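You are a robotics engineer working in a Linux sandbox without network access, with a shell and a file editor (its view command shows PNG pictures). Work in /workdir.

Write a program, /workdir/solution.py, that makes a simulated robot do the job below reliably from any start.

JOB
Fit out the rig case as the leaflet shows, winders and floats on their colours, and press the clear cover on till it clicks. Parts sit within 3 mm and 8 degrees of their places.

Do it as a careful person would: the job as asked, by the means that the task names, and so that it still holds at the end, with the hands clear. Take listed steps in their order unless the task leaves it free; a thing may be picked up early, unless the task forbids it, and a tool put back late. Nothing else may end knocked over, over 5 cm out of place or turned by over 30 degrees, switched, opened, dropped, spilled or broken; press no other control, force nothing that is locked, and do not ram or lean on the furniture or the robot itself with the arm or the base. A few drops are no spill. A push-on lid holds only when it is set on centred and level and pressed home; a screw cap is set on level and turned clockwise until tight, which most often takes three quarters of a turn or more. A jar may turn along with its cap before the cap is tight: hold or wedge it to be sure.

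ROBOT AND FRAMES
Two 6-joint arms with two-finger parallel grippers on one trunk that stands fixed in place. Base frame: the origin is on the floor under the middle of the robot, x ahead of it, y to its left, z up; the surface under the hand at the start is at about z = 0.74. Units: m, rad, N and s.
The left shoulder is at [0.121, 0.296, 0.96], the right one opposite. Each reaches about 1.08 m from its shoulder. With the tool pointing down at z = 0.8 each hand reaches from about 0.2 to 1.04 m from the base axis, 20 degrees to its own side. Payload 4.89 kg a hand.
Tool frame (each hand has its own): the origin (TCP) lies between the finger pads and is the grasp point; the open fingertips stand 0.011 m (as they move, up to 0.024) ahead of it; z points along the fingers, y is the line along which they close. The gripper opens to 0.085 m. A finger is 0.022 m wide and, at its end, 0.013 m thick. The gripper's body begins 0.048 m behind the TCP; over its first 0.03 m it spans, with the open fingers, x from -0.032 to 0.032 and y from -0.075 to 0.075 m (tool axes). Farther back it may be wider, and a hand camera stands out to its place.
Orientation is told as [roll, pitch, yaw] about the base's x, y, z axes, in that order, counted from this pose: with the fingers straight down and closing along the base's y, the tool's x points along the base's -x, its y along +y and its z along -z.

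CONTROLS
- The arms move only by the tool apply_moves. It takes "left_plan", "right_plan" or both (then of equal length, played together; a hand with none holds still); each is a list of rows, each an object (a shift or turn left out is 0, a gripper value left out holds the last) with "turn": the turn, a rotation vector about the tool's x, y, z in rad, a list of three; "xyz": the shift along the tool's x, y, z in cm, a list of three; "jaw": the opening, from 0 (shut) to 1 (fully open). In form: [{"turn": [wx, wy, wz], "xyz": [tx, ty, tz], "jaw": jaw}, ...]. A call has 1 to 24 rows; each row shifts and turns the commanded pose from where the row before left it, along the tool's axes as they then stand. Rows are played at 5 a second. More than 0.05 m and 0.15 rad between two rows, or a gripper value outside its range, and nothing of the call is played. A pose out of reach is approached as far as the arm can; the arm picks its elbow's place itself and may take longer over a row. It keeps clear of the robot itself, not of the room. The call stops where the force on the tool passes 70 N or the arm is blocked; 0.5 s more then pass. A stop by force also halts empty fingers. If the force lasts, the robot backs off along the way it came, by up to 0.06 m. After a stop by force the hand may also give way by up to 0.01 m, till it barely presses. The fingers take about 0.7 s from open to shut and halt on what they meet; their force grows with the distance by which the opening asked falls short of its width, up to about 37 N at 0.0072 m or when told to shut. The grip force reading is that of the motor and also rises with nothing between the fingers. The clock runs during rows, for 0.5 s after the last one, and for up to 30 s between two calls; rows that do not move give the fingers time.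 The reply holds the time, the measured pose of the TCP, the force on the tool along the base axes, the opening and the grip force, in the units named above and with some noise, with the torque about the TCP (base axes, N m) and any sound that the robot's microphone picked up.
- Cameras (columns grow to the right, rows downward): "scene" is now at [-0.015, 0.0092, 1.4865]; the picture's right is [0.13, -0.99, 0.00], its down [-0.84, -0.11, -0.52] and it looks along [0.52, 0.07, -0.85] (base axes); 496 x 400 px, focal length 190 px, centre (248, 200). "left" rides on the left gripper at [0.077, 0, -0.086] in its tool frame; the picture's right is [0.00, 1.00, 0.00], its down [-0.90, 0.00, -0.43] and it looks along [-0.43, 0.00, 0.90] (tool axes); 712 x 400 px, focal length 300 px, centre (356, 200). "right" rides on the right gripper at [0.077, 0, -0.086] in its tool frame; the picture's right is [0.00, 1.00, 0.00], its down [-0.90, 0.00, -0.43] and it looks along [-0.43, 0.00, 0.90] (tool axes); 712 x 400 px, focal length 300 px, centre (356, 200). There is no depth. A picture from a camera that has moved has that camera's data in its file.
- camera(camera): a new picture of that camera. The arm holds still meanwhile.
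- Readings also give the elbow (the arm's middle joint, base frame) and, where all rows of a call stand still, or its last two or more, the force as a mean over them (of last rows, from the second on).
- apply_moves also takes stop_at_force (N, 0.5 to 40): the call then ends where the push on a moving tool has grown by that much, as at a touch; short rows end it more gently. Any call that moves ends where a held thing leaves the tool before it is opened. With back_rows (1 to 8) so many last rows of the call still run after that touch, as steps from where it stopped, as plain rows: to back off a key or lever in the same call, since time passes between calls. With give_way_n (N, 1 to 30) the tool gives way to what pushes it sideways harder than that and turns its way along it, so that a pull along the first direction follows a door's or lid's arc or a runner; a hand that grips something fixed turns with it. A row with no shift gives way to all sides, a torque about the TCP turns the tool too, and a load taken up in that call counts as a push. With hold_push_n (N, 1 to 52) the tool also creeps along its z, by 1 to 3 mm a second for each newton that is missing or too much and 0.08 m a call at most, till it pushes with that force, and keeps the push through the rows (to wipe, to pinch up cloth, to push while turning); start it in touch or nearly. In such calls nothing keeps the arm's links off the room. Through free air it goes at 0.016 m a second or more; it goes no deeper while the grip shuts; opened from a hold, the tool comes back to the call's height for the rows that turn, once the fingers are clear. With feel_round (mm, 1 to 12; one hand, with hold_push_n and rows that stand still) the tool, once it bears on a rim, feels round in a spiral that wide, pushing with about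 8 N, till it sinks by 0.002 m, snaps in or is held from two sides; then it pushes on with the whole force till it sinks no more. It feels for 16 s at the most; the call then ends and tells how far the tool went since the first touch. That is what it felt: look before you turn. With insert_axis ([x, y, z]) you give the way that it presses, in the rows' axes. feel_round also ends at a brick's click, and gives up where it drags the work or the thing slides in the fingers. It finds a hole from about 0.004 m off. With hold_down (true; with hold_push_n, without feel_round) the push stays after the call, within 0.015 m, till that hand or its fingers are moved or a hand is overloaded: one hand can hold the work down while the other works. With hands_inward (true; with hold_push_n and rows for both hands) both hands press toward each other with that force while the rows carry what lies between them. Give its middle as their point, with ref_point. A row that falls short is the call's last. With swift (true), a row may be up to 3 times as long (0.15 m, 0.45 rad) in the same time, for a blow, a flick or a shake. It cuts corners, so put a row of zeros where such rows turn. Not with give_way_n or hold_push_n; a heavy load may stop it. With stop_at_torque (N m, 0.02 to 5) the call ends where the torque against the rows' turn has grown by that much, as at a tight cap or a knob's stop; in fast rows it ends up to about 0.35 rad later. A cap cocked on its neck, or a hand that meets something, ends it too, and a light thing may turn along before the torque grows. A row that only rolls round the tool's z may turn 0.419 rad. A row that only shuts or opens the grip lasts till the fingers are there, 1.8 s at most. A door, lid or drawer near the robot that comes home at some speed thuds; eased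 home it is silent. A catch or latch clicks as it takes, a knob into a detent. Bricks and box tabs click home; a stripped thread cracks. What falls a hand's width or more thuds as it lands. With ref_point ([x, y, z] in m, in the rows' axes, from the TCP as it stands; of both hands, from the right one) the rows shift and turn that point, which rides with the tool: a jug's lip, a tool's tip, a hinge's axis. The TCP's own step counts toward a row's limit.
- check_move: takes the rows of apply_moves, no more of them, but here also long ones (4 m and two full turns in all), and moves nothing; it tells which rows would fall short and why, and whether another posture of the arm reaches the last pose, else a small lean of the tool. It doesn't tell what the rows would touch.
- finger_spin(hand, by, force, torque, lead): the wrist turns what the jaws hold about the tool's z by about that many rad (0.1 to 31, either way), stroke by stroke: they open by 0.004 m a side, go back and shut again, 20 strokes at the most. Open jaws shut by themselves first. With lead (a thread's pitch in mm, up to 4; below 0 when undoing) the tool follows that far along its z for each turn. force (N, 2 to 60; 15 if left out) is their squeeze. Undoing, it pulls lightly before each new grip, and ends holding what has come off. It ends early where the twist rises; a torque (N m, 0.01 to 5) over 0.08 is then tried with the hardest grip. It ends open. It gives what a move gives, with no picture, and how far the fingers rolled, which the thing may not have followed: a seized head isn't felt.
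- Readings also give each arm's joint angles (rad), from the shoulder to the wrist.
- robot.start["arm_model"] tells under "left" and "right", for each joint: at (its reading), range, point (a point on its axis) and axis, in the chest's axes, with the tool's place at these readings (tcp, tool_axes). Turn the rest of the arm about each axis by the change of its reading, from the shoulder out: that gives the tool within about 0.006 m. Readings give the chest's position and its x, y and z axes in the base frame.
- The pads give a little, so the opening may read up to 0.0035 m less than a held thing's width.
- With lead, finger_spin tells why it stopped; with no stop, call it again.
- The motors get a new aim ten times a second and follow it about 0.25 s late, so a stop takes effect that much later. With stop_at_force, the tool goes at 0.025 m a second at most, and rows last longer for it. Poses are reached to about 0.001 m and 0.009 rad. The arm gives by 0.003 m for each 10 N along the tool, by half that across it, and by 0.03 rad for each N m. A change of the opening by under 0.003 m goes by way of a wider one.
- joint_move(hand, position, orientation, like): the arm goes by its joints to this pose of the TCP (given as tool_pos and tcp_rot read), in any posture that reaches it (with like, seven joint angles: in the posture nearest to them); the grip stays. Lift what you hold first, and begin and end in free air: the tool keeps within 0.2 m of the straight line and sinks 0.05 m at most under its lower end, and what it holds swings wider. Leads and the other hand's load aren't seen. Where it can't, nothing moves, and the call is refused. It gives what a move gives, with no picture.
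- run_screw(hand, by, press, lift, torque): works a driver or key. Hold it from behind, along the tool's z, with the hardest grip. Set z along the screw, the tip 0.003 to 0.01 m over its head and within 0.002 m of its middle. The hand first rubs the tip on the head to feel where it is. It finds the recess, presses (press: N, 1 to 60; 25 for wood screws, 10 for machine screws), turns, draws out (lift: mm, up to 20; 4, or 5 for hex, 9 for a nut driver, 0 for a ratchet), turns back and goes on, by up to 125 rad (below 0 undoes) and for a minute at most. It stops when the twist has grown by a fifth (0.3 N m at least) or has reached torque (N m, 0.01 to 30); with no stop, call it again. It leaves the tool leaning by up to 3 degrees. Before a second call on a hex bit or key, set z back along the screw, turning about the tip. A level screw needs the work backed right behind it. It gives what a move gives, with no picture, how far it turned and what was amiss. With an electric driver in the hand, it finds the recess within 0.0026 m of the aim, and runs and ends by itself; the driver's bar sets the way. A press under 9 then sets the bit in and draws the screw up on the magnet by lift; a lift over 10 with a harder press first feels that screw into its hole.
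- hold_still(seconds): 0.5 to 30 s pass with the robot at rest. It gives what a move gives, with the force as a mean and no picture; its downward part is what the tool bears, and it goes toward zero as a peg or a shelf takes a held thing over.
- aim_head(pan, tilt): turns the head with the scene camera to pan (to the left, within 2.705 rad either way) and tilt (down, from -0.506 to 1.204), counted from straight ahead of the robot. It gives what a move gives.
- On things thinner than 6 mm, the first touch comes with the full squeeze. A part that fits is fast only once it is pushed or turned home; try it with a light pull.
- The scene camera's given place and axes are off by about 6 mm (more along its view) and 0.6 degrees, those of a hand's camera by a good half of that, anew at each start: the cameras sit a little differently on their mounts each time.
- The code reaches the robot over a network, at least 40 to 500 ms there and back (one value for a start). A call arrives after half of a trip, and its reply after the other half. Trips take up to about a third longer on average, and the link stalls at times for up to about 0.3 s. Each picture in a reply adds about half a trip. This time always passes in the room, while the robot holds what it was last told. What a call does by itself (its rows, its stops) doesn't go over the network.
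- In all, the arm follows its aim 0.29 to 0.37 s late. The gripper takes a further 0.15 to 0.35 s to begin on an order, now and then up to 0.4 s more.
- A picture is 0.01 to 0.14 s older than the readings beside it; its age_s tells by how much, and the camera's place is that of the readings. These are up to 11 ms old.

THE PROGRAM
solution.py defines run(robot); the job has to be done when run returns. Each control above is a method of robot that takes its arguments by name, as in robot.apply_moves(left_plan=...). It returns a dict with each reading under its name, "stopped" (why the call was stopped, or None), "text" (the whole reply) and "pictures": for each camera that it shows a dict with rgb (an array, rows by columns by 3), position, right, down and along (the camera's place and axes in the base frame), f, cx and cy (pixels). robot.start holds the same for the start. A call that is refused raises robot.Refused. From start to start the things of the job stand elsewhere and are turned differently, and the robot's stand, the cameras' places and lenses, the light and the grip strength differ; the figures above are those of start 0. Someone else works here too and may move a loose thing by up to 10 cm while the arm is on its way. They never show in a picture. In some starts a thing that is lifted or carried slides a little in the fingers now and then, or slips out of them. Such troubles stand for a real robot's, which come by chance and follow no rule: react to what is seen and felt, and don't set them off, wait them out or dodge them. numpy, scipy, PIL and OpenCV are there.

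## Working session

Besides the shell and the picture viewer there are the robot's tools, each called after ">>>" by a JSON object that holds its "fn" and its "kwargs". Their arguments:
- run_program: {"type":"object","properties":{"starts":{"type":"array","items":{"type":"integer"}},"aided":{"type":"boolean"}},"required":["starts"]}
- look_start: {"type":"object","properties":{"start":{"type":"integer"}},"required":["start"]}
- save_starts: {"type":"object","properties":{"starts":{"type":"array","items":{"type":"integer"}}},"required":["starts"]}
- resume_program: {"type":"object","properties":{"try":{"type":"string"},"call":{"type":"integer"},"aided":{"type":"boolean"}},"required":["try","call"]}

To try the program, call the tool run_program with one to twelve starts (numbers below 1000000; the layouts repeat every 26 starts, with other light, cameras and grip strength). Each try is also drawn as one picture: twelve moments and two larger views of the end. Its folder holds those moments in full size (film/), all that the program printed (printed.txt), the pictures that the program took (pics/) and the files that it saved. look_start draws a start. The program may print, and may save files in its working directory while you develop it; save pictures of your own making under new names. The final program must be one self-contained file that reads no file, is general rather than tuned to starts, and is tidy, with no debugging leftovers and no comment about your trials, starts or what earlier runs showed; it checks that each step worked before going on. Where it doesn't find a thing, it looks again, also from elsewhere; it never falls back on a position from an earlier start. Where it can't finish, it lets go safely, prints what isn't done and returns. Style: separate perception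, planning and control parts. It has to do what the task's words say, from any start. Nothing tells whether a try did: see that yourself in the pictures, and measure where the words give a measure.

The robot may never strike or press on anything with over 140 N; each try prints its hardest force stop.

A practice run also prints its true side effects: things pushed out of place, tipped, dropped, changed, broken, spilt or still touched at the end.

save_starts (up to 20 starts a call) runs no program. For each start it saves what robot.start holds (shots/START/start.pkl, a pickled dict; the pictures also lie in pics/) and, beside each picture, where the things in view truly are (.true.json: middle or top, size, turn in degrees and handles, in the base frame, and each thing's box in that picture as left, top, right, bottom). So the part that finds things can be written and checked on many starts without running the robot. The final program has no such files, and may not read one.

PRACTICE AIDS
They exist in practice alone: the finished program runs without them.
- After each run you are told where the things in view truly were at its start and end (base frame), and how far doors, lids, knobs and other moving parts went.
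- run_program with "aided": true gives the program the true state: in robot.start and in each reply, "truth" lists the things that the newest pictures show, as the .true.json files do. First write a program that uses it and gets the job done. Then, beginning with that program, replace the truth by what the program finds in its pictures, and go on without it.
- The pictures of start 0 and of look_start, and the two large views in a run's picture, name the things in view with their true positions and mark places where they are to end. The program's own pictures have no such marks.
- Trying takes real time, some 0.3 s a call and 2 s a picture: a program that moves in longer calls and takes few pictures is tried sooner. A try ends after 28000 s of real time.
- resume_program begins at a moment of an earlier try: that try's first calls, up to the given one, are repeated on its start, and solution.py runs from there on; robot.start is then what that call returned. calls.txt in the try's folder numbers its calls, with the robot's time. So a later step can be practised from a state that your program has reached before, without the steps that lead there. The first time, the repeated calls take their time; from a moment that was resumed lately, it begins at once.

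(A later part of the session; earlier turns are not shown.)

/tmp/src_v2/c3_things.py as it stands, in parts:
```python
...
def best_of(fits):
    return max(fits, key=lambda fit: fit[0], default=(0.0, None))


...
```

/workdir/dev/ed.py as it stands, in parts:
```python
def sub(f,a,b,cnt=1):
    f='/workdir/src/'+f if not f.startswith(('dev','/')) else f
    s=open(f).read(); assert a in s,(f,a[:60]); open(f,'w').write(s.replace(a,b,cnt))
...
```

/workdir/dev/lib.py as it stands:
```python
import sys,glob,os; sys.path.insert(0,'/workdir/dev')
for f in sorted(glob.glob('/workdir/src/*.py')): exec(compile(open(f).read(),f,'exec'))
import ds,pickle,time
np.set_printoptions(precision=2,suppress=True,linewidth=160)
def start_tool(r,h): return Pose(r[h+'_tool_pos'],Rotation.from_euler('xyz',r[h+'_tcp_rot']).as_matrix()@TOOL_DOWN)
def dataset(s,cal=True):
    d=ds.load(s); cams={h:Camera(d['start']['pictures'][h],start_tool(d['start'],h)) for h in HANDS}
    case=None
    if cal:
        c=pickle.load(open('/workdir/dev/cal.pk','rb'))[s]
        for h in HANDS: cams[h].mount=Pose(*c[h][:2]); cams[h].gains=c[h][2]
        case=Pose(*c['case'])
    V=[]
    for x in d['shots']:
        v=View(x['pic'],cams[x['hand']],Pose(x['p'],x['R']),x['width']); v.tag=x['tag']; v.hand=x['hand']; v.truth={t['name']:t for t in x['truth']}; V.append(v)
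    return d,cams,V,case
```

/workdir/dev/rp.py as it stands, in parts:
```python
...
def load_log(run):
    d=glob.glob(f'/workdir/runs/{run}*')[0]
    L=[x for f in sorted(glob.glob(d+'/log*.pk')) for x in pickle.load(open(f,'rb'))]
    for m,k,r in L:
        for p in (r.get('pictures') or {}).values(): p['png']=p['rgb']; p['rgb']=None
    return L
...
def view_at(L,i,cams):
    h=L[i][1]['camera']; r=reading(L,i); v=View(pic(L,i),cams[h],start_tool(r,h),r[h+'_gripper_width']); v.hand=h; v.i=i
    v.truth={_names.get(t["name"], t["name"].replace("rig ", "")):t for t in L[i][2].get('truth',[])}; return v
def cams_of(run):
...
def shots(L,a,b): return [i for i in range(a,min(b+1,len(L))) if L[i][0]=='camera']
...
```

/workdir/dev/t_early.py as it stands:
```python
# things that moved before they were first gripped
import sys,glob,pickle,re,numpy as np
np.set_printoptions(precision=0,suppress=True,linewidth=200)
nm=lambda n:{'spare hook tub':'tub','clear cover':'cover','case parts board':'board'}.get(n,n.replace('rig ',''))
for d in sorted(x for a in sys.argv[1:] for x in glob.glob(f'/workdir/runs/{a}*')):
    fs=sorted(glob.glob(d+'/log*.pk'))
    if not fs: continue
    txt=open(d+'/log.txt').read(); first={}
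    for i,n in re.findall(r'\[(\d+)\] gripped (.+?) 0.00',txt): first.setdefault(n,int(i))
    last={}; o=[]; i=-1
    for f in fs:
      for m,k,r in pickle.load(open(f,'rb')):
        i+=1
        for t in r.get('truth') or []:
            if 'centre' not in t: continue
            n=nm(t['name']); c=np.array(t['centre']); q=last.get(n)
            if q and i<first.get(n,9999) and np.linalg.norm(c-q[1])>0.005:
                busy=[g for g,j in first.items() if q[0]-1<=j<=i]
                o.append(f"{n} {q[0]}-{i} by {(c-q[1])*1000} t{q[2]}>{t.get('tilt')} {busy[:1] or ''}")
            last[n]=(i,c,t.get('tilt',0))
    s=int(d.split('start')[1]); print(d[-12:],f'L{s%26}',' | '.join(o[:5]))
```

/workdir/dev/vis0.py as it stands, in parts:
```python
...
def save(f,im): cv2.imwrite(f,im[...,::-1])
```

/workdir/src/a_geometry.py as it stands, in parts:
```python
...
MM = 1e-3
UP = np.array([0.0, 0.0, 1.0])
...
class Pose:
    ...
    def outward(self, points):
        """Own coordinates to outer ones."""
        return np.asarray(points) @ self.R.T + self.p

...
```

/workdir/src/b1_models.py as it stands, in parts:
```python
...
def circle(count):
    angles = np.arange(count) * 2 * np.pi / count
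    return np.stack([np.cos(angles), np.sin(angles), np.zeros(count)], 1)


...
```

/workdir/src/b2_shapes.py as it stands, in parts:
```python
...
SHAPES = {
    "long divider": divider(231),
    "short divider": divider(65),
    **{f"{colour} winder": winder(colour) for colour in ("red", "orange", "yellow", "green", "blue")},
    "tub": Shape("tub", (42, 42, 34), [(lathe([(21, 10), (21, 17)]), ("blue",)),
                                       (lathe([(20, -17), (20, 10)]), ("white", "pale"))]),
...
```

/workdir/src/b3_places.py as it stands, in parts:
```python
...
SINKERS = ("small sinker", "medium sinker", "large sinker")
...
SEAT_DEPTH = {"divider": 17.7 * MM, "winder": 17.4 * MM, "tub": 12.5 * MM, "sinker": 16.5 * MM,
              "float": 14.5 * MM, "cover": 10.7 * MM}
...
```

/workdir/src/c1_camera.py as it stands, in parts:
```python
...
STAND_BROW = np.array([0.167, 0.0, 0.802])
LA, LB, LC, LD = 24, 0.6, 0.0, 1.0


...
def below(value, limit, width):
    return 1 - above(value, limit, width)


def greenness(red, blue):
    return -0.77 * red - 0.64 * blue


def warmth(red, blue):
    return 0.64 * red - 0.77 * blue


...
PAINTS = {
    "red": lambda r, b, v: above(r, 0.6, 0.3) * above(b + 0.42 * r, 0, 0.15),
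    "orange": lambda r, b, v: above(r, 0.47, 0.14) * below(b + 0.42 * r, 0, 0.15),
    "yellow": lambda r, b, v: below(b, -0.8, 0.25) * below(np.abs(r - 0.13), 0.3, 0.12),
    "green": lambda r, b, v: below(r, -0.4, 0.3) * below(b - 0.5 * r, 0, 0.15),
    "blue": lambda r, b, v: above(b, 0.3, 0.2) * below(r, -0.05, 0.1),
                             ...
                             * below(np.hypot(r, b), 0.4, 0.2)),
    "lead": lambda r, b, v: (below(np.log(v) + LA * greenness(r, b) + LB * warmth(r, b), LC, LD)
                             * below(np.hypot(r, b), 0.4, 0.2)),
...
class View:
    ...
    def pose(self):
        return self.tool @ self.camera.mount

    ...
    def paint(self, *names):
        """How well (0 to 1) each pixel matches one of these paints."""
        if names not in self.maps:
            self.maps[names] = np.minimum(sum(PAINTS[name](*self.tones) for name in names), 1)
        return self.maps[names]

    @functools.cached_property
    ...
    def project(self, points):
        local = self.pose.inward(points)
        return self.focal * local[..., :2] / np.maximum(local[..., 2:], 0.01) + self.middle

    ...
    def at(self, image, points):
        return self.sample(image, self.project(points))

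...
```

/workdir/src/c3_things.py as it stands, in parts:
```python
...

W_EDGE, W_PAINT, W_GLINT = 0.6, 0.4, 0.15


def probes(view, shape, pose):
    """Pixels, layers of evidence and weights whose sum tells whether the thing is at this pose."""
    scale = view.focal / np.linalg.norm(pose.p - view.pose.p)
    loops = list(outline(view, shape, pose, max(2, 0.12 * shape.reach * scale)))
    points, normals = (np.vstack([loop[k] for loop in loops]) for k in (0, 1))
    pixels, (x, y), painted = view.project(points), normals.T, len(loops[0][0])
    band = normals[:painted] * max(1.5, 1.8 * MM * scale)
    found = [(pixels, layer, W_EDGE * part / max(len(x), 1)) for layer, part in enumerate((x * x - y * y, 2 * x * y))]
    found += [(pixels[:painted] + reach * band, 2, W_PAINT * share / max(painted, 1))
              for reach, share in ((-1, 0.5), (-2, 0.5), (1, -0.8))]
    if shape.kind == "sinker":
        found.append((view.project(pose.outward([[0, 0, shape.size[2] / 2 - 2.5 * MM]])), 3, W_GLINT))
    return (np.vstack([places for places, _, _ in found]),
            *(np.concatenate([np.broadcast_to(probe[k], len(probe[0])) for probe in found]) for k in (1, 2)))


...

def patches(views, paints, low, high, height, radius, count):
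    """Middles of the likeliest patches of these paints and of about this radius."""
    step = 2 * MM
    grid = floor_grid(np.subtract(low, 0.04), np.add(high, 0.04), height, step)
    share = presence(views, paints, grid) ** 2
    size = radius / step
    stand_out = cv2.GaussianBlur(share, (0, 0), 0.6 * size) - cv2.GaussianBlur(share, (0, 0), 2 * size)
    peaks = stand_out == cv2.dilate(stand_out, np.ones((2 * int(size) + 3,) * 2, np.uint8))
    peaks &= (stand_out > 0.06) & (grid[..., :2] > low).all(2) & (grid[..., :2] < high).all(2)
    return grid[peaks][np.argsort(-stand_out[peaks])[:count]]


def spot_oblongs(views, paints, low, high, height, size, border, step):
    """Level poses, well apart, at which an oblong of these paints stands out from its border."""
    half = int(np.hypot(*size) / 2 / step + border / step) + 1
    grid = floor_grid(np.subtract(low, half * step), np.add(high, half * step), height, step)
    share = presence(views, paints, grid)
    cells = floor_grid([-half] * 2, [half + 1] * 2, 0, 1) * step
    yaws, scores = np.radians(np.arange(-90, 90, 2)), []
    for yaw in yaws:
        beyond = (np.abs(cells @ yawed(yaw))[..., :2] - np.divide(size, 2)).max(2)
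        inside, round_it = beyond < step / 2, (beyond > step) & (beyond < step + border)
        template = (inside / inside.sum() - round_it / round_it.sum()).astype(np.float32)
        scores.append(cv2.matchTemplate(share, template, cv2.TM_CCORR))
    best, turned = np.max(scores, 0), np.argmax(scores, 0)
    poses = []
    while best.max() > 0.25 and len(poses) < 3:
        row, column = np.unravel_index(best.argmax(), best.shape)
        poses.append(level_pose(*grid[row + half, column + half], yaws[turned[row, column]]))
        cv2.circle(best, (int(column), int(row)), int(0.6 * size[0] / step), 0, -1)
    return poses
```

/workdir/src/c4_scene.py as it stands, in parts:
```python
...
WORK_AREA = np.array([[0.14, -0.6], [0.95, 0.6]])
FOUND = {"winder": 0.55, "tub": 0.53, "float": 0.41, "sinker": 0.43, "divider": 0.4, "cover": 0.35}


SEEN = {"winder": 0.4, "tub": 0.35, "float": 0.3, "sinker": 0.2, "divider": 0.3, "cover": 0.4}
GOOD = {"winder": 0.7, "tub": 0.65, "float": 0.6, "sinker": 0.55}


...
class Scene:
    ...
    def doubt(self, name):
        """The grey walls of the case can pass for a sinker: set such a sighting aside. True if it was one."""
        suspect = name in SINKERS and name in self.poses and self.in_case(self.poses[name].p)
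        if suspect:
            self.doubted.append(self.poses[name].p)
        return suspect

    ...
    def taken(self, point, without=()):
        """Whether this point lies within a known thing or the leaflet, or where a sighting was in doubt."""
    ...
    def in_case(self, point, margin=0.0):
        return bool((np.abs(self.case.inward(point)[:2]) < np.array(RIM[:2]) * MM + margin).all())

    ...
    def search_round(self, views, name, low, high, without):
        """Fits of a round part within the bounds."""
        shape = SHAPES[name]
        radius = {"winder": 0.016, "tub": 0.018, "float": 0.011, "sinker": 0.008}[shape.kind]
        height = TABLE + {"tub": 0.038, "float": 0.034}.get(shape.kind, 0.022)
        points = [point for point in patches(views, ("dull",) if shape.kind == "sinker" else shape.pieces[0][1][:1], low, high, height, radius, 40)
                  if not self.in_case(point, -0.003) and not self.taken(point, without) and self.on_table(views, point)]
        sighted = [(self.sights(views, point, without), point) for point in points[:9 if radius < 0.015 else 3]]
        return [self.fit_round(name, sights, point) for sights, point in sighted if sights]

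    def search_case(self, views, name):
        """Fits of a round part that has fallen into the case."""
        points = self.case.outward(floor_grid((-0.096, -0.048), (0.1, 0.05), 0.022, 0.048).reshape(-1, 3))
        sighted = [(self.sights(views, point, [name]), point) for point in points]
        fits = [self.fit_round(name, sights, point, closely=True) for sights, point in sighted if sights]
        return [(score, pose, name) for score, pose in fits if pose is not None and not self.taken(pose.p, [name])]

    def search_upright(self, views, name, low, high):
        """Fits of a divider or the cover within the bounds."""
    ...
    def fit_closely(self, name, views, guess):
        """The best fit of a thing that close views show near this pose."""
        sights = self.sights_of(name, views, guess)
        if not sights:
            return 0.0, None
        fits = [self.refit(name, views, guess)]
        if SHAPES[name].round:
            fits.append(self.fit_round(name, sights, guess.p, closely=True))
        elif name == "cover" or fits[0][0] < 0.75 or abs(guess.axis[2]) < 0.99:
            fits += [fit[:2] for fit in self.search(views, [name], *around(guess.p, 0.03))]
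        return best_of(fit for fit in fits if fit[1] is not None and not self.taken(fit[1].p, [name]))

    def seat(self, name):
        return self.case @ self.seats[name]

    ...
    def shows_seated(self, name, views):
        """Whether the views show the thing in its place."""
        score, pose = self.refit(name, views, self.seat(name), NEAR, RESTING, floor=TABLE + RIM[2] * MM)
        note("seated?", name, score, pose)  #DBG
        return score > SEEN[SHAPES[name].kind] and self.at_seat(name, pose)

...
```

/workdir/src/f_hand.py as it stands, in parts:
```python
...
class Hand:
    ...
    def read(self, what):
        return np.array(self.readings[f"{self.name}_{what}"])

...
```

View /workdir/v/a.png

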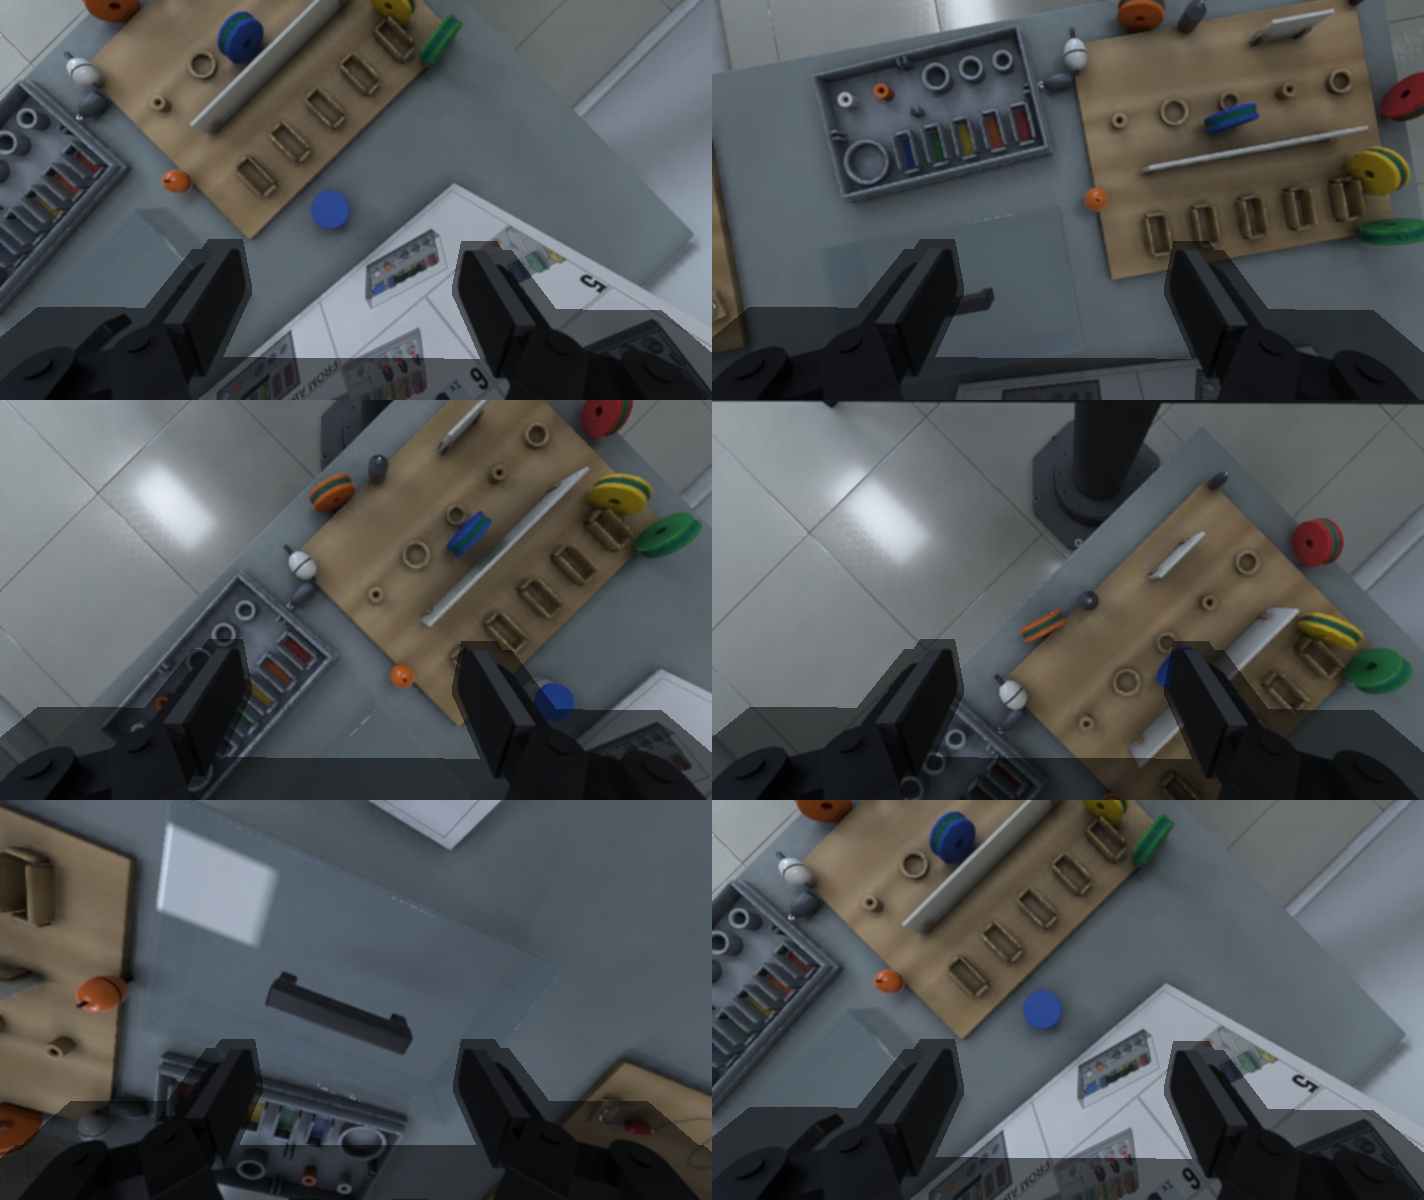

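```bash
cd /workdir && grep -n "small sinker" runs/024_start178/log.txt | cut -c1-170 | head -50; grep -h "leaflet" runs/024_start*/log.txt | cut -c1-150; grep -n "drag" runs/024_start*/log.txt; python3 dev/t_early.py 024
```

```text
128:  [373] sighted small sinker 0.39 at [ 158.6 -220.4  747. ] tilt 90.0 yaw -81.3 | err [-120.4 -401.4  -20. ] true tilt 0 yaw -143.0
129:  [388] examine small sinker none
130:  [388] sighted small sinker 0.34 at [158.6  19.9 747. ] tilt 90.0 yaw -79.7 | err [-120.4 -161.1  -20. ] true tilt 0 yaw -143.0
131:  [388] sighted small sinker 0.34 at [158.6   7.9 747. ] tilt 90.0 yaw -71.9 | err [-120.4 -173.1  -20. ] true tilt 0 yaw -143.0
132:  [406] sighted small sinker 0.45 at [ 158.2 -547.8  758. ] tilt 0.0 yaw -1.0 | err [-120.8 -728.8   -9. ] true tilt 0 yaw -143.0
133:  [412] examine small sinker none
134:  [412] sighted small sinker 0.41 at [ 351.9 -637.3  747. ] tilt 90.0 yaw 97.0 | err [  72.9 -818.3  -20. ] true tilt 0 yaw -143.0
135:  [418] examine small sinker 0.37 at [ 351.5 -633.8  758.7] tilt 58.1 yaw 92.4 | err [  72.5 -814.8   -8.3] true tilt 0 yaw -143.0
136:  [418] sighted small sinker 0.30 at [ 160.9 -429.9  747. ] tilt 90.0 yaw -78.3 | err [-118.1 -610.9  -20. ] true tilt 0 yaw -143.0
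138:  [433] sighted small sinker 0.55 at [ 248.  -216.5  760.7] tilt 9.9 yaw -65.0 | err [ -31.  -397.5   -6.3] true tilt 0 yaw -143.0
140:  [439] examine small sinker 0.59 at [ 247.6 -216.1  760.9] tilt 18.0 yaw -178.8 | err [ -31.4 -397.1   -6.1] true tilt 0 yaw -143.0
143:small sinker: the fingers can't get at it
145:  [445] examine small sinker none
146:  [454] sighted small sinker 0.44 at [ 175.9 -160.1  747. ] tilt 90.0 yaw 52.2 | err [-103.1 -341.1  -20. ] true tilt 0 yaw -143.0
148:  [460] examine small sinker 0.43 at [ 205.4 -198.   765.2] tilt 154.1 yaw -160.3 | err [ -73.6 -379.    -1.8] true tilt 0 yaw -143.0
150:  [466] examine small sinker 0.47 at [ 243.7 -217.8  771. ] tilt 29.9 yaw 174.2 | err [ -35.3 -398.8    4. ] true tilt 0 yaw -143.0
154:  [475] confirm small sinker 0.21 at [ 244.4 -216.8  771. ] tilt 29.9 yaw 174.6 | err [ -34.6 -397.8    4. ] true tilt 0 yaw -143.0
155:small sinker: it isn't where it was
157:  [488] examine small sinker 0.35 at [ 241.5 -215.6  771. ] tilt 29.9 yaw 154.5 | err [ -37.5 -396.6    4. ] true tilt 0 yaw -143.0
158:  [497] sighted small sinker 0.39 at [ 174.8 -169.6  747. ] tilt 90.0 yaw -93.4 | err [-104.2 -350.6  -20. ] true tilt 0 yaw -143.0
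160:  [513] examine small sinker 0.39 at [ 175.3 -164.7  747. ] tilt 90.0 yaw 114.0 | err [-103.7 -345.7  -20. ] true tilt 0 yaw -143.0
161:  [513] sighted small sinker 0.33 at [ 159.1 -301.7  747. ] tilt 90.0 yaw -96.7 | err [-119.9 -482.7  -20. ] true tilt 0 yaw -143.0
162:  [513] sighted small sinker 0.33 at [ 159.1 -366.2  747. ] tilt 90.0 yaw -122.6 | err [-119.9 -547.2  -20. ] true tilt 0 yaw -143.0
163:  [533] sighted small sinker 0.42 at [ 157.  -547.2  758. ] tilt 0.0 yaw -12.1 | err [-122.  -728.2   -9. ] true tilt 0 yaw -143.0
164:  [539] examine small sinker none
165:  [539] sighted small sinker 0.36 at [ 174.1 -105.8  744.5] tilt 89.1 yaw 1.2 | err [-104.9 -286.8  -22.5] true tilt 0 yaw -143.0
166:  [546] examine small sinker -0.00 at [ 174.1 -105.8  744.5] tilt 89.1 yaw 1.2 | err [-104.9 -286.8  -22.5] true tilt 0 yaw -143.0
167:  [546] sighted small sinker 0.32 at [ 159.8 -466.4  747. ] tilt 90.0 yaw -111.2 | err [-119.2 -647.4  -20. ] true tilt 0 yaw -143.0
168:  [564] sighted small sinker 0.38 at [ 160.2 -209.7  747. ] tilt 90.0 yaw -97.8 | err [-118.8 -390.7  -20. ] true tilt 0 yaw -143.0
169:  [570] examine small sinker none
170:  [570] sighted small sinker 0.38 at [160.2  34.3 747. ] tilt 90.0 yaw -89.9 | err [-118.8 -146.7  -20. ] true tilt 0 yaw -143.0
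171:  [576] examine small sinker none
172:  [576] sighted small sinker 0.36 at [160.  289.9 747. ] tilt 90.0 yaw 84.2 | err [-119.   108.9  -20. ] true tilt 0 yaw -143.0
173:  [584] examine small sinker none
175:  [599] sighted small sinker 0.50 at [ 251.6 -222.3  776.5] tilt 25.9 yaw -70.7 | err [ -27.4 -403.3    9.5] true tilt 0 yaw -143.0
177:  [612] examine small sinker 0.39 at [ 249.3 -222.6  776.5] tilt 25.9 yaw -90.0 | err [ -29.7 -403.6    9.5] true tilt 0 yaw -143.0
178:  [612] sighted small sinker 0.45 at [ 252.2 -255.   761.1] tilt 27.9 yaw -60.8 | err [ -26.8 -436.    -5.9] true tilt 0 yaw -143.0
180:  [626] examine small sinker 0.48 at [ 250.1 -252.9  764.5] tilt 12.4 yaw 177.6 | err [ -28.9 -433.9   -2.5] true tilt 0 yaw -143.0
186:  [648] confirm small sinker 0.15 at [ 248.5 -254.1  764.5] tilt 12.4 yaw 176.6 | err [ -30.5 -435.1   -2.5] true tilt 0 yaw -143.0
187:small sinker: it isn't where it was
189:  [661] examine small sinker 0.50 at [ 250.2 -253.6  761.5] tilt 25.4 yaw -145.4 | err [ -28.8 -434.6   -5.5] true tilt 0 yaw -143.0
192:small sinker: the fingers can't get at it
194:  [675] examine small sinker none
195:  [684] sighted small sinker 0.39 at [ 174.7 -160.1  747. ] tilt 90.0 yaw 88.1 | err [-104.3 -341.1  -20. ] true tilt 0 yaw -143.0
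197:  [693] examine small sinker 0.22 at [ 173.6 -160.2  747. ] tilt 90.0 yaw 102.1 | err [-105.4 -341.2  -20. ] true tilt 0 yaw -143.0
198:  [693] sighted small sinker 0.39 at [ 174.6 -186.2  747. ] tilt 90.0 yaw 130.8 | err [-104.4 -367.2  -20. ] true tilt 0 yaw -143.0
200:  [709] examine small sinker 0.39 at [ 174.8 -177.3  747. ] tilt 90.0 yaw 140.3 | err [-104.2 -358.3  -20. ] true tilt 0 yaw -143.0
201:  [709] sighted small sinker 0.36 at [ 158.6 -399.7  747. ] tilt 90.0 yaw -105.1 | err [-120.4 -580.7  -20. ] true tilt 0 yaw -143.0
202:  [709] examine small sinker none
203:  [729] sighted small sinker 0.40 at [ 156.8 -548.2  758. ] tilt 0.0 yaw 11.4 | err [-122.2 -729.2   -9. ] true tilt 0 yaw -143.0
  [73] leaflet case leaflet 0.00 at [ 763.8 -106.6  873. ] tilt 0.0 yaw -89.0 | err [ 0.8 -4.6 -0. ] true tilt 0 yaw -89.0
  [67] leaflet case leaflet 0.00 at [ 782.  -101.8  873. ] tilt 0.0 yaw -96.0 | err [-1.  -2.8 -0. ] true tilt 0 yaw -96.0
  [67] leaflet case leaflet 0.00 at [ 820.1 -187.5  873. ] tilt 0.0 yaw -95.0 | err [-0.9  2.5 -0. ] true tilt 0 yaw -95.0
  [67] leaflet case leaflet 0.00 at [ 762.1 -121.5  873. ] tilt 0.0 yaw -94.9 | err [ 0.1 -3.5  0. ] true tilt 0 yaw -94.0
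  [70] leaflet case leaflet 0.00 at [728.  -89.1 873. ] tilt 0.0 yaw -88.0 | err [-1.   2.9  0. ] true tilt 0 yaw -89.0
  [70] leaflet case leaflet 0.00 at [889.7  80.2 873. ] tilt 0.0 yaw -94.9 | err [0.7 0.2 0. ] true tilt 0 yaw -95.0
  [70] leaflet case leaflet 0.00 at [738.4  27.3 873. ] tilt 0.0 yaw -89.0 | err [-0.6  0.3  0. ] true tilt 0 yaw -89.0
  [69] leaflet case leaflet 0.00 at [902.7 -51.4 873. ] tilt 0.0 yaw -92.0 | err [-1.3 -1.4 -0. ] true tilt 0 yaw -92.0
  [64] leaflet case leaflet 0.00 at [832.1 176.3 873. ] tilt 0.0 yaw -49.9 | err [-5.9  7.3 -0. ] true tilt 0 yaw -49.0
  [71] leaflet case leaflet 0.00 at [ 688.7 -123.1  873. ] tilt 0.0 yaw -85.9 | err [-0.3 -2.1  0. ] true tilt 0 yaw -86.0
  [70] leaflet case leaflet 0.00 at [898.3   4.  873. ] tilt 0.0 yaw -94.4 | err [ 1.3 -1.   0. ] true tilt 0 yaw -94.0
  [103] leaflet case leaflet 0.00 at [ 773.8 -107.   873. ] tilt 0.0 yaw -94.0 | err [ 0.8 -1.   0. ] true tilt 0 yaw -94.0
024_start136 L6 
024_start140 L10 
024_start141 L11 
024_start150 L20 
024_start157 L1 
024_start160 L4 
024_start173 L17 white float 445-446 by [-5.  6.  0.] t90>90 ['medium sinker']
024_start178 L22 
024_start179 L23 
024_start180 L24 
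```

```bash
cd /workdir && grep -n "survey" runs/024_start178/log.txt | cut -c1-120 | head -16; cat > /tmp/p.py <<'E'
exec(open('/workdir/dev/rp.py').read())
run='024_start178'; L=load_log(run); cams=cams_of(run); ims=[]
for i in shots(L,53,71):
    v=view_at(L,i,cams); im=np.ascontiguousarray((np.clip(v.raw*1.5,0,255)).astype(np.uint8)); e=cv2.Canny((v.clear*255).astype(np.uint8),50,100)>0; im[e]=(255,0,0)
    for y in np.arange(-0.3,0.5,0.05):
        p=v.project(np.array([0.1585,y,0.749])); cv2.circle(im,(int(p[0]),int(p[1])),1,(0,255,0),-1)
    p=v.project(np.array([0.279,0.181,0.767])); cv2.circle(im,(int(p[0]),int(p[1])),22,(0,255,255),1)
    ims.append(im); print(i,v.pose.p)
from PIL import Image
print(len(ims)); ims=(ims+ims)[:6]
Image.fromarray(np.vstack([np.hstack(ims[k:k+2]) for k in (0,2,4)])).save('/workdir/v/a.png')
E
python3 /tmp/p.py
```

```text
6:  [78] survey long divider 0.00 at [389.4  45.1 770.6] tilt 0.0 yaw -89.9 | err [-0.6  0.1  0.6] true tilt 0 yaw -90.0
7:  [78] survey short divider 0.00 at [264.5 114.8 771. ] tilt 0.0 yaw -89.9 | err [-0.5 -0.2  1. ] true tilt 0 yaw -90.
8:  [78] survey red winder 0.00 at [578.8 172.4 765.9] tilt 89.5 yaw -131.2 | err [-0.2  0.4 -0.1] true tilt 0 yaw -39.0
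9:  [78] survey orange winder 0.00 at [ 417.5 -120.8  775.7] tilt 89.9 yaw 86.1 | err [-0.5  0.2  0.7] true tilt 0 yaw -
10:  [78] survey yellow winder 0.00 at [530.4  30.3 767.1] tilt 89.9 yaw 15.9 | err [-0.6  0.3  1.1] true tilt 0 yaw -75
11:  [78] survey green winder 0.00 at [535.5 -23.7 766.6] tilt 90.2 yaw -138.2 | err [-0.5  0.3  0.6] true tilt 0 yaw 12
12:  [78] survey blue winder 0.00 at [561.5 -81.  748.5] tilt 2.3 yaw 3.0 | err [-0.5  0.   0.5] true tilt 90 yaw -157.0
13:  [78] survey tub 0.00 at [182.2  82.2 757. ] tilt 0.0 yaw 18.5 | err [-0.8  0.2  0. ] true tilt 0 yaw -46.0
14:  [78] survey orange float 0.00 at [392.5 211.6 776. ] tilt 0.0 yaw -4.8 | err [-0.5  0.6  0. ] true tilt 0 yaw 65.0
15:  [78] survey white float 0.00 at [352.7 124.9 778.6] tilt 0.1 yaw -7.8 | err [-0.3 -0.1  2.6] true tilt 0 yaw -45.0
16:  [78] survey large sinker 0.00 at [308.7  81.  771. ] tilt 0.0 yaw 0.7 | err [-0.3 -0.  -0. ] true tilt 0 yaw 71.0
17:  [78] survey medium sinker 0.00 at [421.8 104.9 769. ] tilt 0.0 yaw 3.6 | err [-0.2 -0.1 -0. ] true tilt 0 yaw -31.0
18:  [78] survey cover 0.00 at [ 484.9 -289.9  782. ] tilt 0.0 yaw -90.0 | err [-0.1  0.1 -0. ] true tilt 0 yaw -90.0
56 [0.29 0.17 1.1 ]
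59 [0.44 0.17 1.1 ]
62 [0.54 0.15 1.1 ]
65 [ 0.54 -0.07  1.1 ]
68 [ 0.44 -0.1   1.1 ]
71 [ 0.29 -0.1   1.1 ]
6
```

View /workdir/v/a.png

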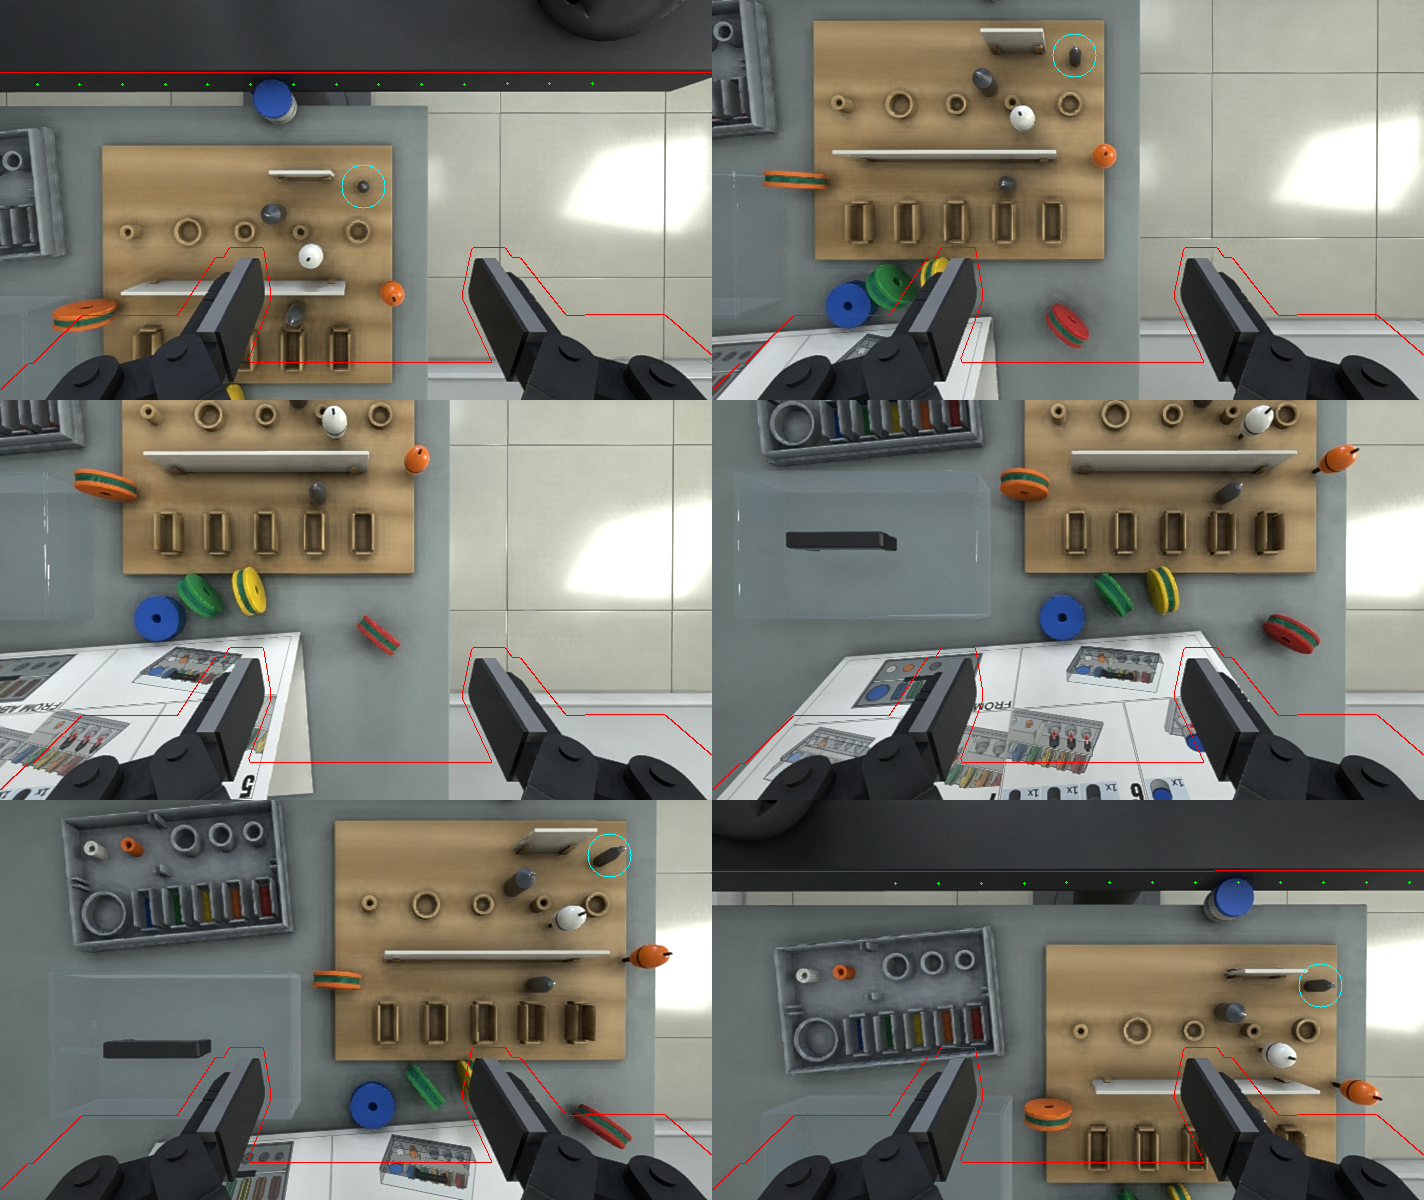

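```bash
cd /workdir && cat > /tmp/ed1.py <<'E'
exec(open('/workdir/dev/ed.py').read())
# memory
sub('c3_things.py','''    yaws, scores = np.radians(np.arange(-90, 90, 2)), []
    for yaw in yaws:
''','''    best = turned = 0.0
    for yaw in np.radians(np.arange(-90, 90, 2)):
''')
sub('c3_things.py','''        scores.append(cv2.matchTemplate(share, template, cv2.TM_CCORR))
    best, turned = np.max(scores, 0), np.argmax(scores, 0)
''','''        scores = cv2.matchTemplate(share, template, cv2.TM_CCORR)
        best, turned = np.maximum(best, scores), np.where(scores > best, yaw, turned)
''')
sub('c3_things.py','yaws[turned[row, column]]','turned[row, column]')
sub('c1_camera.py','''        if names not in self.maps:
            self.maps[names] = np.minimum(sum(PAINTS[name](*self.tones) for name in names), 1)
''','''        if names not in self.maps:
            self.maps = dict(list(self.maps.items())[-2:])
            self.maps[names] = np.minimum(sum(PAINTS[name](*self.tones) for name in names), 1)
''')
sub('c1_camera.py','''LA, LB, LC, LD = 24, 0.6, 0.0, 1.0
''','')
sub('c1_camera.py','below(np.log(v) + LA * greenness(r, b) + LB * warmth(r, b), LC, LD)','below(np.log(v) + 24 * greenness(r, b) + 0.6 * warmth(r, b), 0, 1)')
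sub('c3_things.py','W_EDGE, W_PAINT, W_GLINT = 0.6, 0.4, 0.15','EDGE_WEIGHT, PAINT_WEIGHT, GLINT_WEIGHT = 0.6, 0.4, 0.15')
sub('c3_things.py','W_EDGE * part','EDGE_WEIGHT * part')
sub('c3_things.py','W_PAINT * share','PAINT_WEIGHT * share')
sub('c3_things.py','''view.project(pose.outward([[0, 0, shape.size[2] / 2 - 2.5 * MM]])), 3, W_GLINT))''','''view.project(eye_of(shape, pose)), 3, GLINT_WEIGHT))''')
sub('c3_things.py','''def probes(view, shape, pose):''','''def eye_of(shape, pose):
    """Where a sinker at this pose has its bright wire eye, as a row of one point."""
    return pose.outward([[0, 0, shape.size[2] / 2 - 2.5 * MM]])


def probes(view, shape, pose):''')
# search bounds
sub('c4_scene.py','''        points = [point for point in patches(views, ("dull",) if shape.kind == "sinker" else shape.pieces[0][1][:1], low, high, height, radius, 40)
''','''        paints = ("dull",) if shape.kind == "sinker" else shape.pieces[0][1][:1]
        low = max(low[0], STAND_BROW[0] + 9 * MM), low[1]
        points = [point for point in patches(views, paints, low, high, height, radius)
''')
sub('c4_scene.py','points[:9 if radius < 0.015 else 3]','points[:12 if radius < 0.015 else 3]')
sub('c3_things.py','def patches(views, paints, low, high, height, radius, count):','def patches(views, paints, low, high, height, radius):')
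sub('c3_things.py','[np.argsort(-stand_out[peaks])[:count]]','[np.argsort(-stand_out[peaks])[:60]]')
E
python3 /tmp/ed1.py; cat dev/t_surv.py; grep -n "def in_case\|def doubt" -A8 src/c4_scene.py | head -30
```

```text
exec(open('/workdir/dev/pl.py').read()); exec(os.environ.get('SET',''))
import re
for e in pickle.load(open('dev/surveys.pk','rb')):
    V=[unpack(d) for d in e['views']]; sc=scene_for(e); T=e['T']; o=''; t0=time.process_time()
    sc.leaflet=level_pose(*T['case leaflet']['centre'][:2],TABLE,np.radians(T['case leaflet']['yaw']))@Pose([0,-0.095,0])
    sc.poses={n:p for n,p in sc.poses.items() if not SHAPES[n].round or not re.search(sys.argv[1],n)}
    for kinds in (("winder", "tub"), ("float",), ("sinker",)):
        names=[n for n in SHAPES if SHAPES[n].kind in kinds and re.search(sys.argv[1],n)]
        fits=sc.search(V,names,*around(sc.board.p,0.32)); sc.assign(names,fits)
        for n in names:
            true=[f[0] for f in fits if f[2]==n and np.linalg.norm((f[1].p-T[n]['centre'])[:2])<0.008]
            false=[f[0] for f in fits if f[2]==n and min(np.linalg.norm((f[1].p-T[m]['centre'])[:2]) for m in names if m==n or 'sinker' in m)>0.03]
            er=np.linalg.norm(sc.poses[n].p-T[n]['centre'])*1000 if n in sc.poses else -1
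            o+=f"|{n[:3]}{'L' if T[n]['tilt']>5 else ''} {100*max(true+[0]):.0f}/{100*max(false+[0]):.0f}"+(f" e={er:.0f}!" if not 0<=er<3 else '')
    print(e['src'],o,'%.0fs'%(time.process_time()-t0),flush=True)
84:    def doubt(self, name):
85-        """The grey walls of the case can pass for a sinker: set such a sighting aside. True if it was one."""
86-        suspect = name in SINKERS and name in self.poses and self.in_case(self.poses[name].p)
87-        if suspect:
88-            self.doubted.append(self.poses[name].p)
89-        return suspect
90-
91-    def bodies(self, without=()):
92-        """The convex pieces of the known things."""
--
159:    def in_case(self, point, margin=0.0):
160-        return bool((np.abs(self.case.inward(point)[:2]) < np.array(RIM[:2]) * MM + margin).all())
161-
162-    def fit_round(self, name, sights, point, closely=False):
163-        """The best fit of a round part near this point: standing, lying or leaning."""
164-        shape = SHAPES[name]
165-
166-        def swept(attitudes, heights, shifts):
167-            guesses = [Pose([*point[:2], height + shape.depth(axes)], axes) for axes in attitudes for height in heights]
```

```bash
cd /workdir && cat > /tmp/ed2.py <<'E'
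exec(open('/workdir/dev/ed.py').read())
sub('c3_things.py','''def probes(view, shape, pose):''','''def shows_eye(view, shape, pose):
    return view.at(view.glints * view.clear, eye_of(shape, pose))[0] > 0.75


def shows_eye_over_cup(view, shape, seat):
    """Whether a seated sinker's eye shows, brighter than the rim of its cup, which may glint too."""
    smooth = cv2.GaussianBlur(view.brightness, (0, 0), 0.7)
    eye = eye_of(shape, seat) + np.vstack([radius * MM * circle(8) for radius in (0, 1, 2)])
    rim = seat.outward((shape.size[0] / 2 + 3 * MM) * circle(24) + (SEAT_DEPTH["sinker"] - shape.size[2] / 2) * UP)
    return shows_eye(view, shape, seat) and view.at(smooth, eye).max() > np.percentile(view.at(smooth, rim), 75) + 0.03


def probes(view, shape, pose):''')
sub('c4_scene.py','''        return best_of(fit for fit in fits if fit[1] is not None and not self.taken(fit[1].p, [name]))
''','''        fits = [fit for fit in fits if fit[1] is not None and not self.taken(fit[1].p, [name])]
        if name in SINKERS:
            fits = [(score, pose) for score, pose in fits if not self.in_case(pose.p)
                    or all(shows_eye(view, SHAPES[name], pose) for view, _ in sights)]
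            if np.linalg.norm(guess.p - self.seat(name).p) < 0.03 and self.shows_seated(name, views):
                fits.append((GOOD["sinker"], self.seat(name)))
        return best_of(fits)
''')
sub('c4_scene.py','''        """Whether the views show the thing in its place."""
''','''        """Whether the views show the thing in its place. An empty cup has a sinker's outline, but no eye."""
        if name in SINKERS:
            print("   eye", name, [bool(shows_eye_over_cup(view, SHAPES[name], self.seat(name))) for view in views])  #DBG
            return 2 * sum(shows_eye_over_cup(view, SHAPES[name], self.seat(name)) for view in views) >= len(views)
''')
sub('c4_scene.py','''FOUND = {"winder": 0.55, "tub": 0.53, "float": 0.41, "sinker": 0.43, "divider": 0.4, "cover": 0.35}


SEEN = {"winder": 0.4, "tub": 0.35, "float": 0.3, "sinker": 0.2, "divider": 0.3, "cover": 0.4}
GOOD = {"winder": 0.7, "tub": 0.65, "float": 0.6, "sinker": 0.55}
''','''
# The scores at which a thing counts as found in a survey, as seen in its seat, and as fitted beyond doubt.
FOUND = {"winder": 0.55, "tub": 0.53, "float": 0.41, "sinker": 0.43, "divider": 0.4, "cover": 0.35}
SEEN = {"winder": 0.4, "tub": 0.35, "float": 0.3, "divider": 0.3, "cover": 0.4}
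GOOD = {"winder": 0.7, "tub": 0.65, "float": 0.6, "sinker": 0.55}
''')
sub('c4_scene.py','''        return [(score, pose, name) for score, pose in fits if pose is not None and not self.taken(pose.p, [name])]

    def search_upright''','''        if name in SINKERS and self.shows_seated(name, views):
            fits.append((1.0, self.seat(name)))
        return [(score, pose, name) for score, pose in fits if pose is not None and not self.taken(pose.p, [name])]

    def search_upright''')
E
python3 /tmp/ed2.py; sed -n '/def examine/,/return True/p' src/g_lookout.py >/dev/null; python3 dev/t_ex.py sinker 024_start173 023_start178 022_start136; time python3 dev/t_surv.py sinker | cut -c1-120
```

```text
73 334 small  0.64 [-0.1 -0.2 -0. ] tilt 0 | was 0.64 [-0.1 -0.2 -0. ] tilt 0 | tt 0 1
73 358 medium none | was none | tt 90 0
73 367 medium 0.51 [-387.4  606.2   -0. ] tilt 90 | was none | tt 90 1
73 367 medium 0.49 [-387.3  557.9    0. ] tilt 90 | was none | tt 90 1
73 367 medium 0.49 [-387.4  568.     0. ] tilt 90 | was none | tt 90 1
73 395 medium none | was none | tt 90 0
73 410 medium none | was none | tt 90 0
73 416 medium none | was none | tt 90 0
73 436 medium 0.56 [-0.1  0.6 -0. ] tilt 90 | was 0.56 [-0.1  0.6 -0. ] tilt 90 | tt 90 0
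73 458 medium 0.75 [ 0.7 -0.3  0. ] tilt 90 | was 0.75 [ 0.7 -0.3  0. ] tilt 90 | tt 90 0
73 480 medium 0.71 [ 0.9  0.5 -3.3] tilt 5 | was 0.71 [ 0.9  0.5 -3.3] tilt 5 | tt 0 0
   eye medium sinker [True, True]
73 516 medium 0.55 [ 0.3 -1.   0. ] tilt 0 | was 0.44 [-0.4 -0.5 -0. ] tilt 156 | tt 0 2
   eye medium sinker [True, True]
73 522 medium 0.55 [ 0.2 -0.5  0. ] tilt 0 | was 0.42 [-0.3 -0.2  0.5] tilt 154 | tt 0 1
78 385 small  0.66 [-0.2  0.1 -0. ] tilt 0 | was 0.66 [-0.2  0.1 -0. ] tilt 0 | tt 0 0
78 414 medium 0.73 [0.1 0.1 0. ] tilt 0 | was 0.73 [0.1 0.1 0. ] tilt 0 | tt 0 1
78 446 large  0.69 [0.2 0.1 0. ] tilt 0 | was 0.69 [ 0.2  0.1 -0. ] tilt 0 | tt 0 1
36 353 small  0.71 [-0.3 -0.   0. ] tilt 0 | was 0.71 [-0.3 -0.   0. ] tilt 0 | tt 0 0
36 359 medium 0.64 [ 0.3 -0.8 -0. ] tilt 0 | was 0.64 [ 0.3 -0.8 -0. ] tilt 0 | tt 0 0
36 388 large  0.65 [-0.3  0.  -0. ] tilt 0 | was 0.65 [-0.3  0.  -0. ] tilt 0 | tt 0 1
36 496 small  0.70 [-0.4 -0.3  0. ] tilt 0 | was 0.70 [-0.4 -0.3  0. ] tilt 0 | tt 0 0
36 512 small  0.71 [-0.1 -0.2  0. ] tilt 0 | was 0.71 [-0.1 -0.2  0. ] tilt 0 | tt 0 0
27 |sma 64/41|med 71/40|lar 66/37 5s
26 |sma 55/25|med 67/25|lar 66/25 4s
28 |sma 65/30|med 55/39|lar 68/41 6s
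30 |smaL 75/30|med 70/28|lar 65/26 6s
31 |sma 71/28|med 74/28|lar 61/27 5s
34 |sma 65/37|med 53/38|larL 60/35 5s
38 |sma 67/27|med 80/25|lar 58/29 4s
39 |sma 81/39|med 76/39|lar 72/37 4s
40 |sma 74/34|medL 55/29|lar 71/29 5s
41 |sma 42/33 e=-1!|medL 50/29|larL 49/29 4s
48 |sma 56/30|med 60/35|lar 64/28 5s
50 |sma 69/28|med 65/29|larL 63/29 4s
real	0m58.802s
user	0m58.938s
sys	0m0.356s
```

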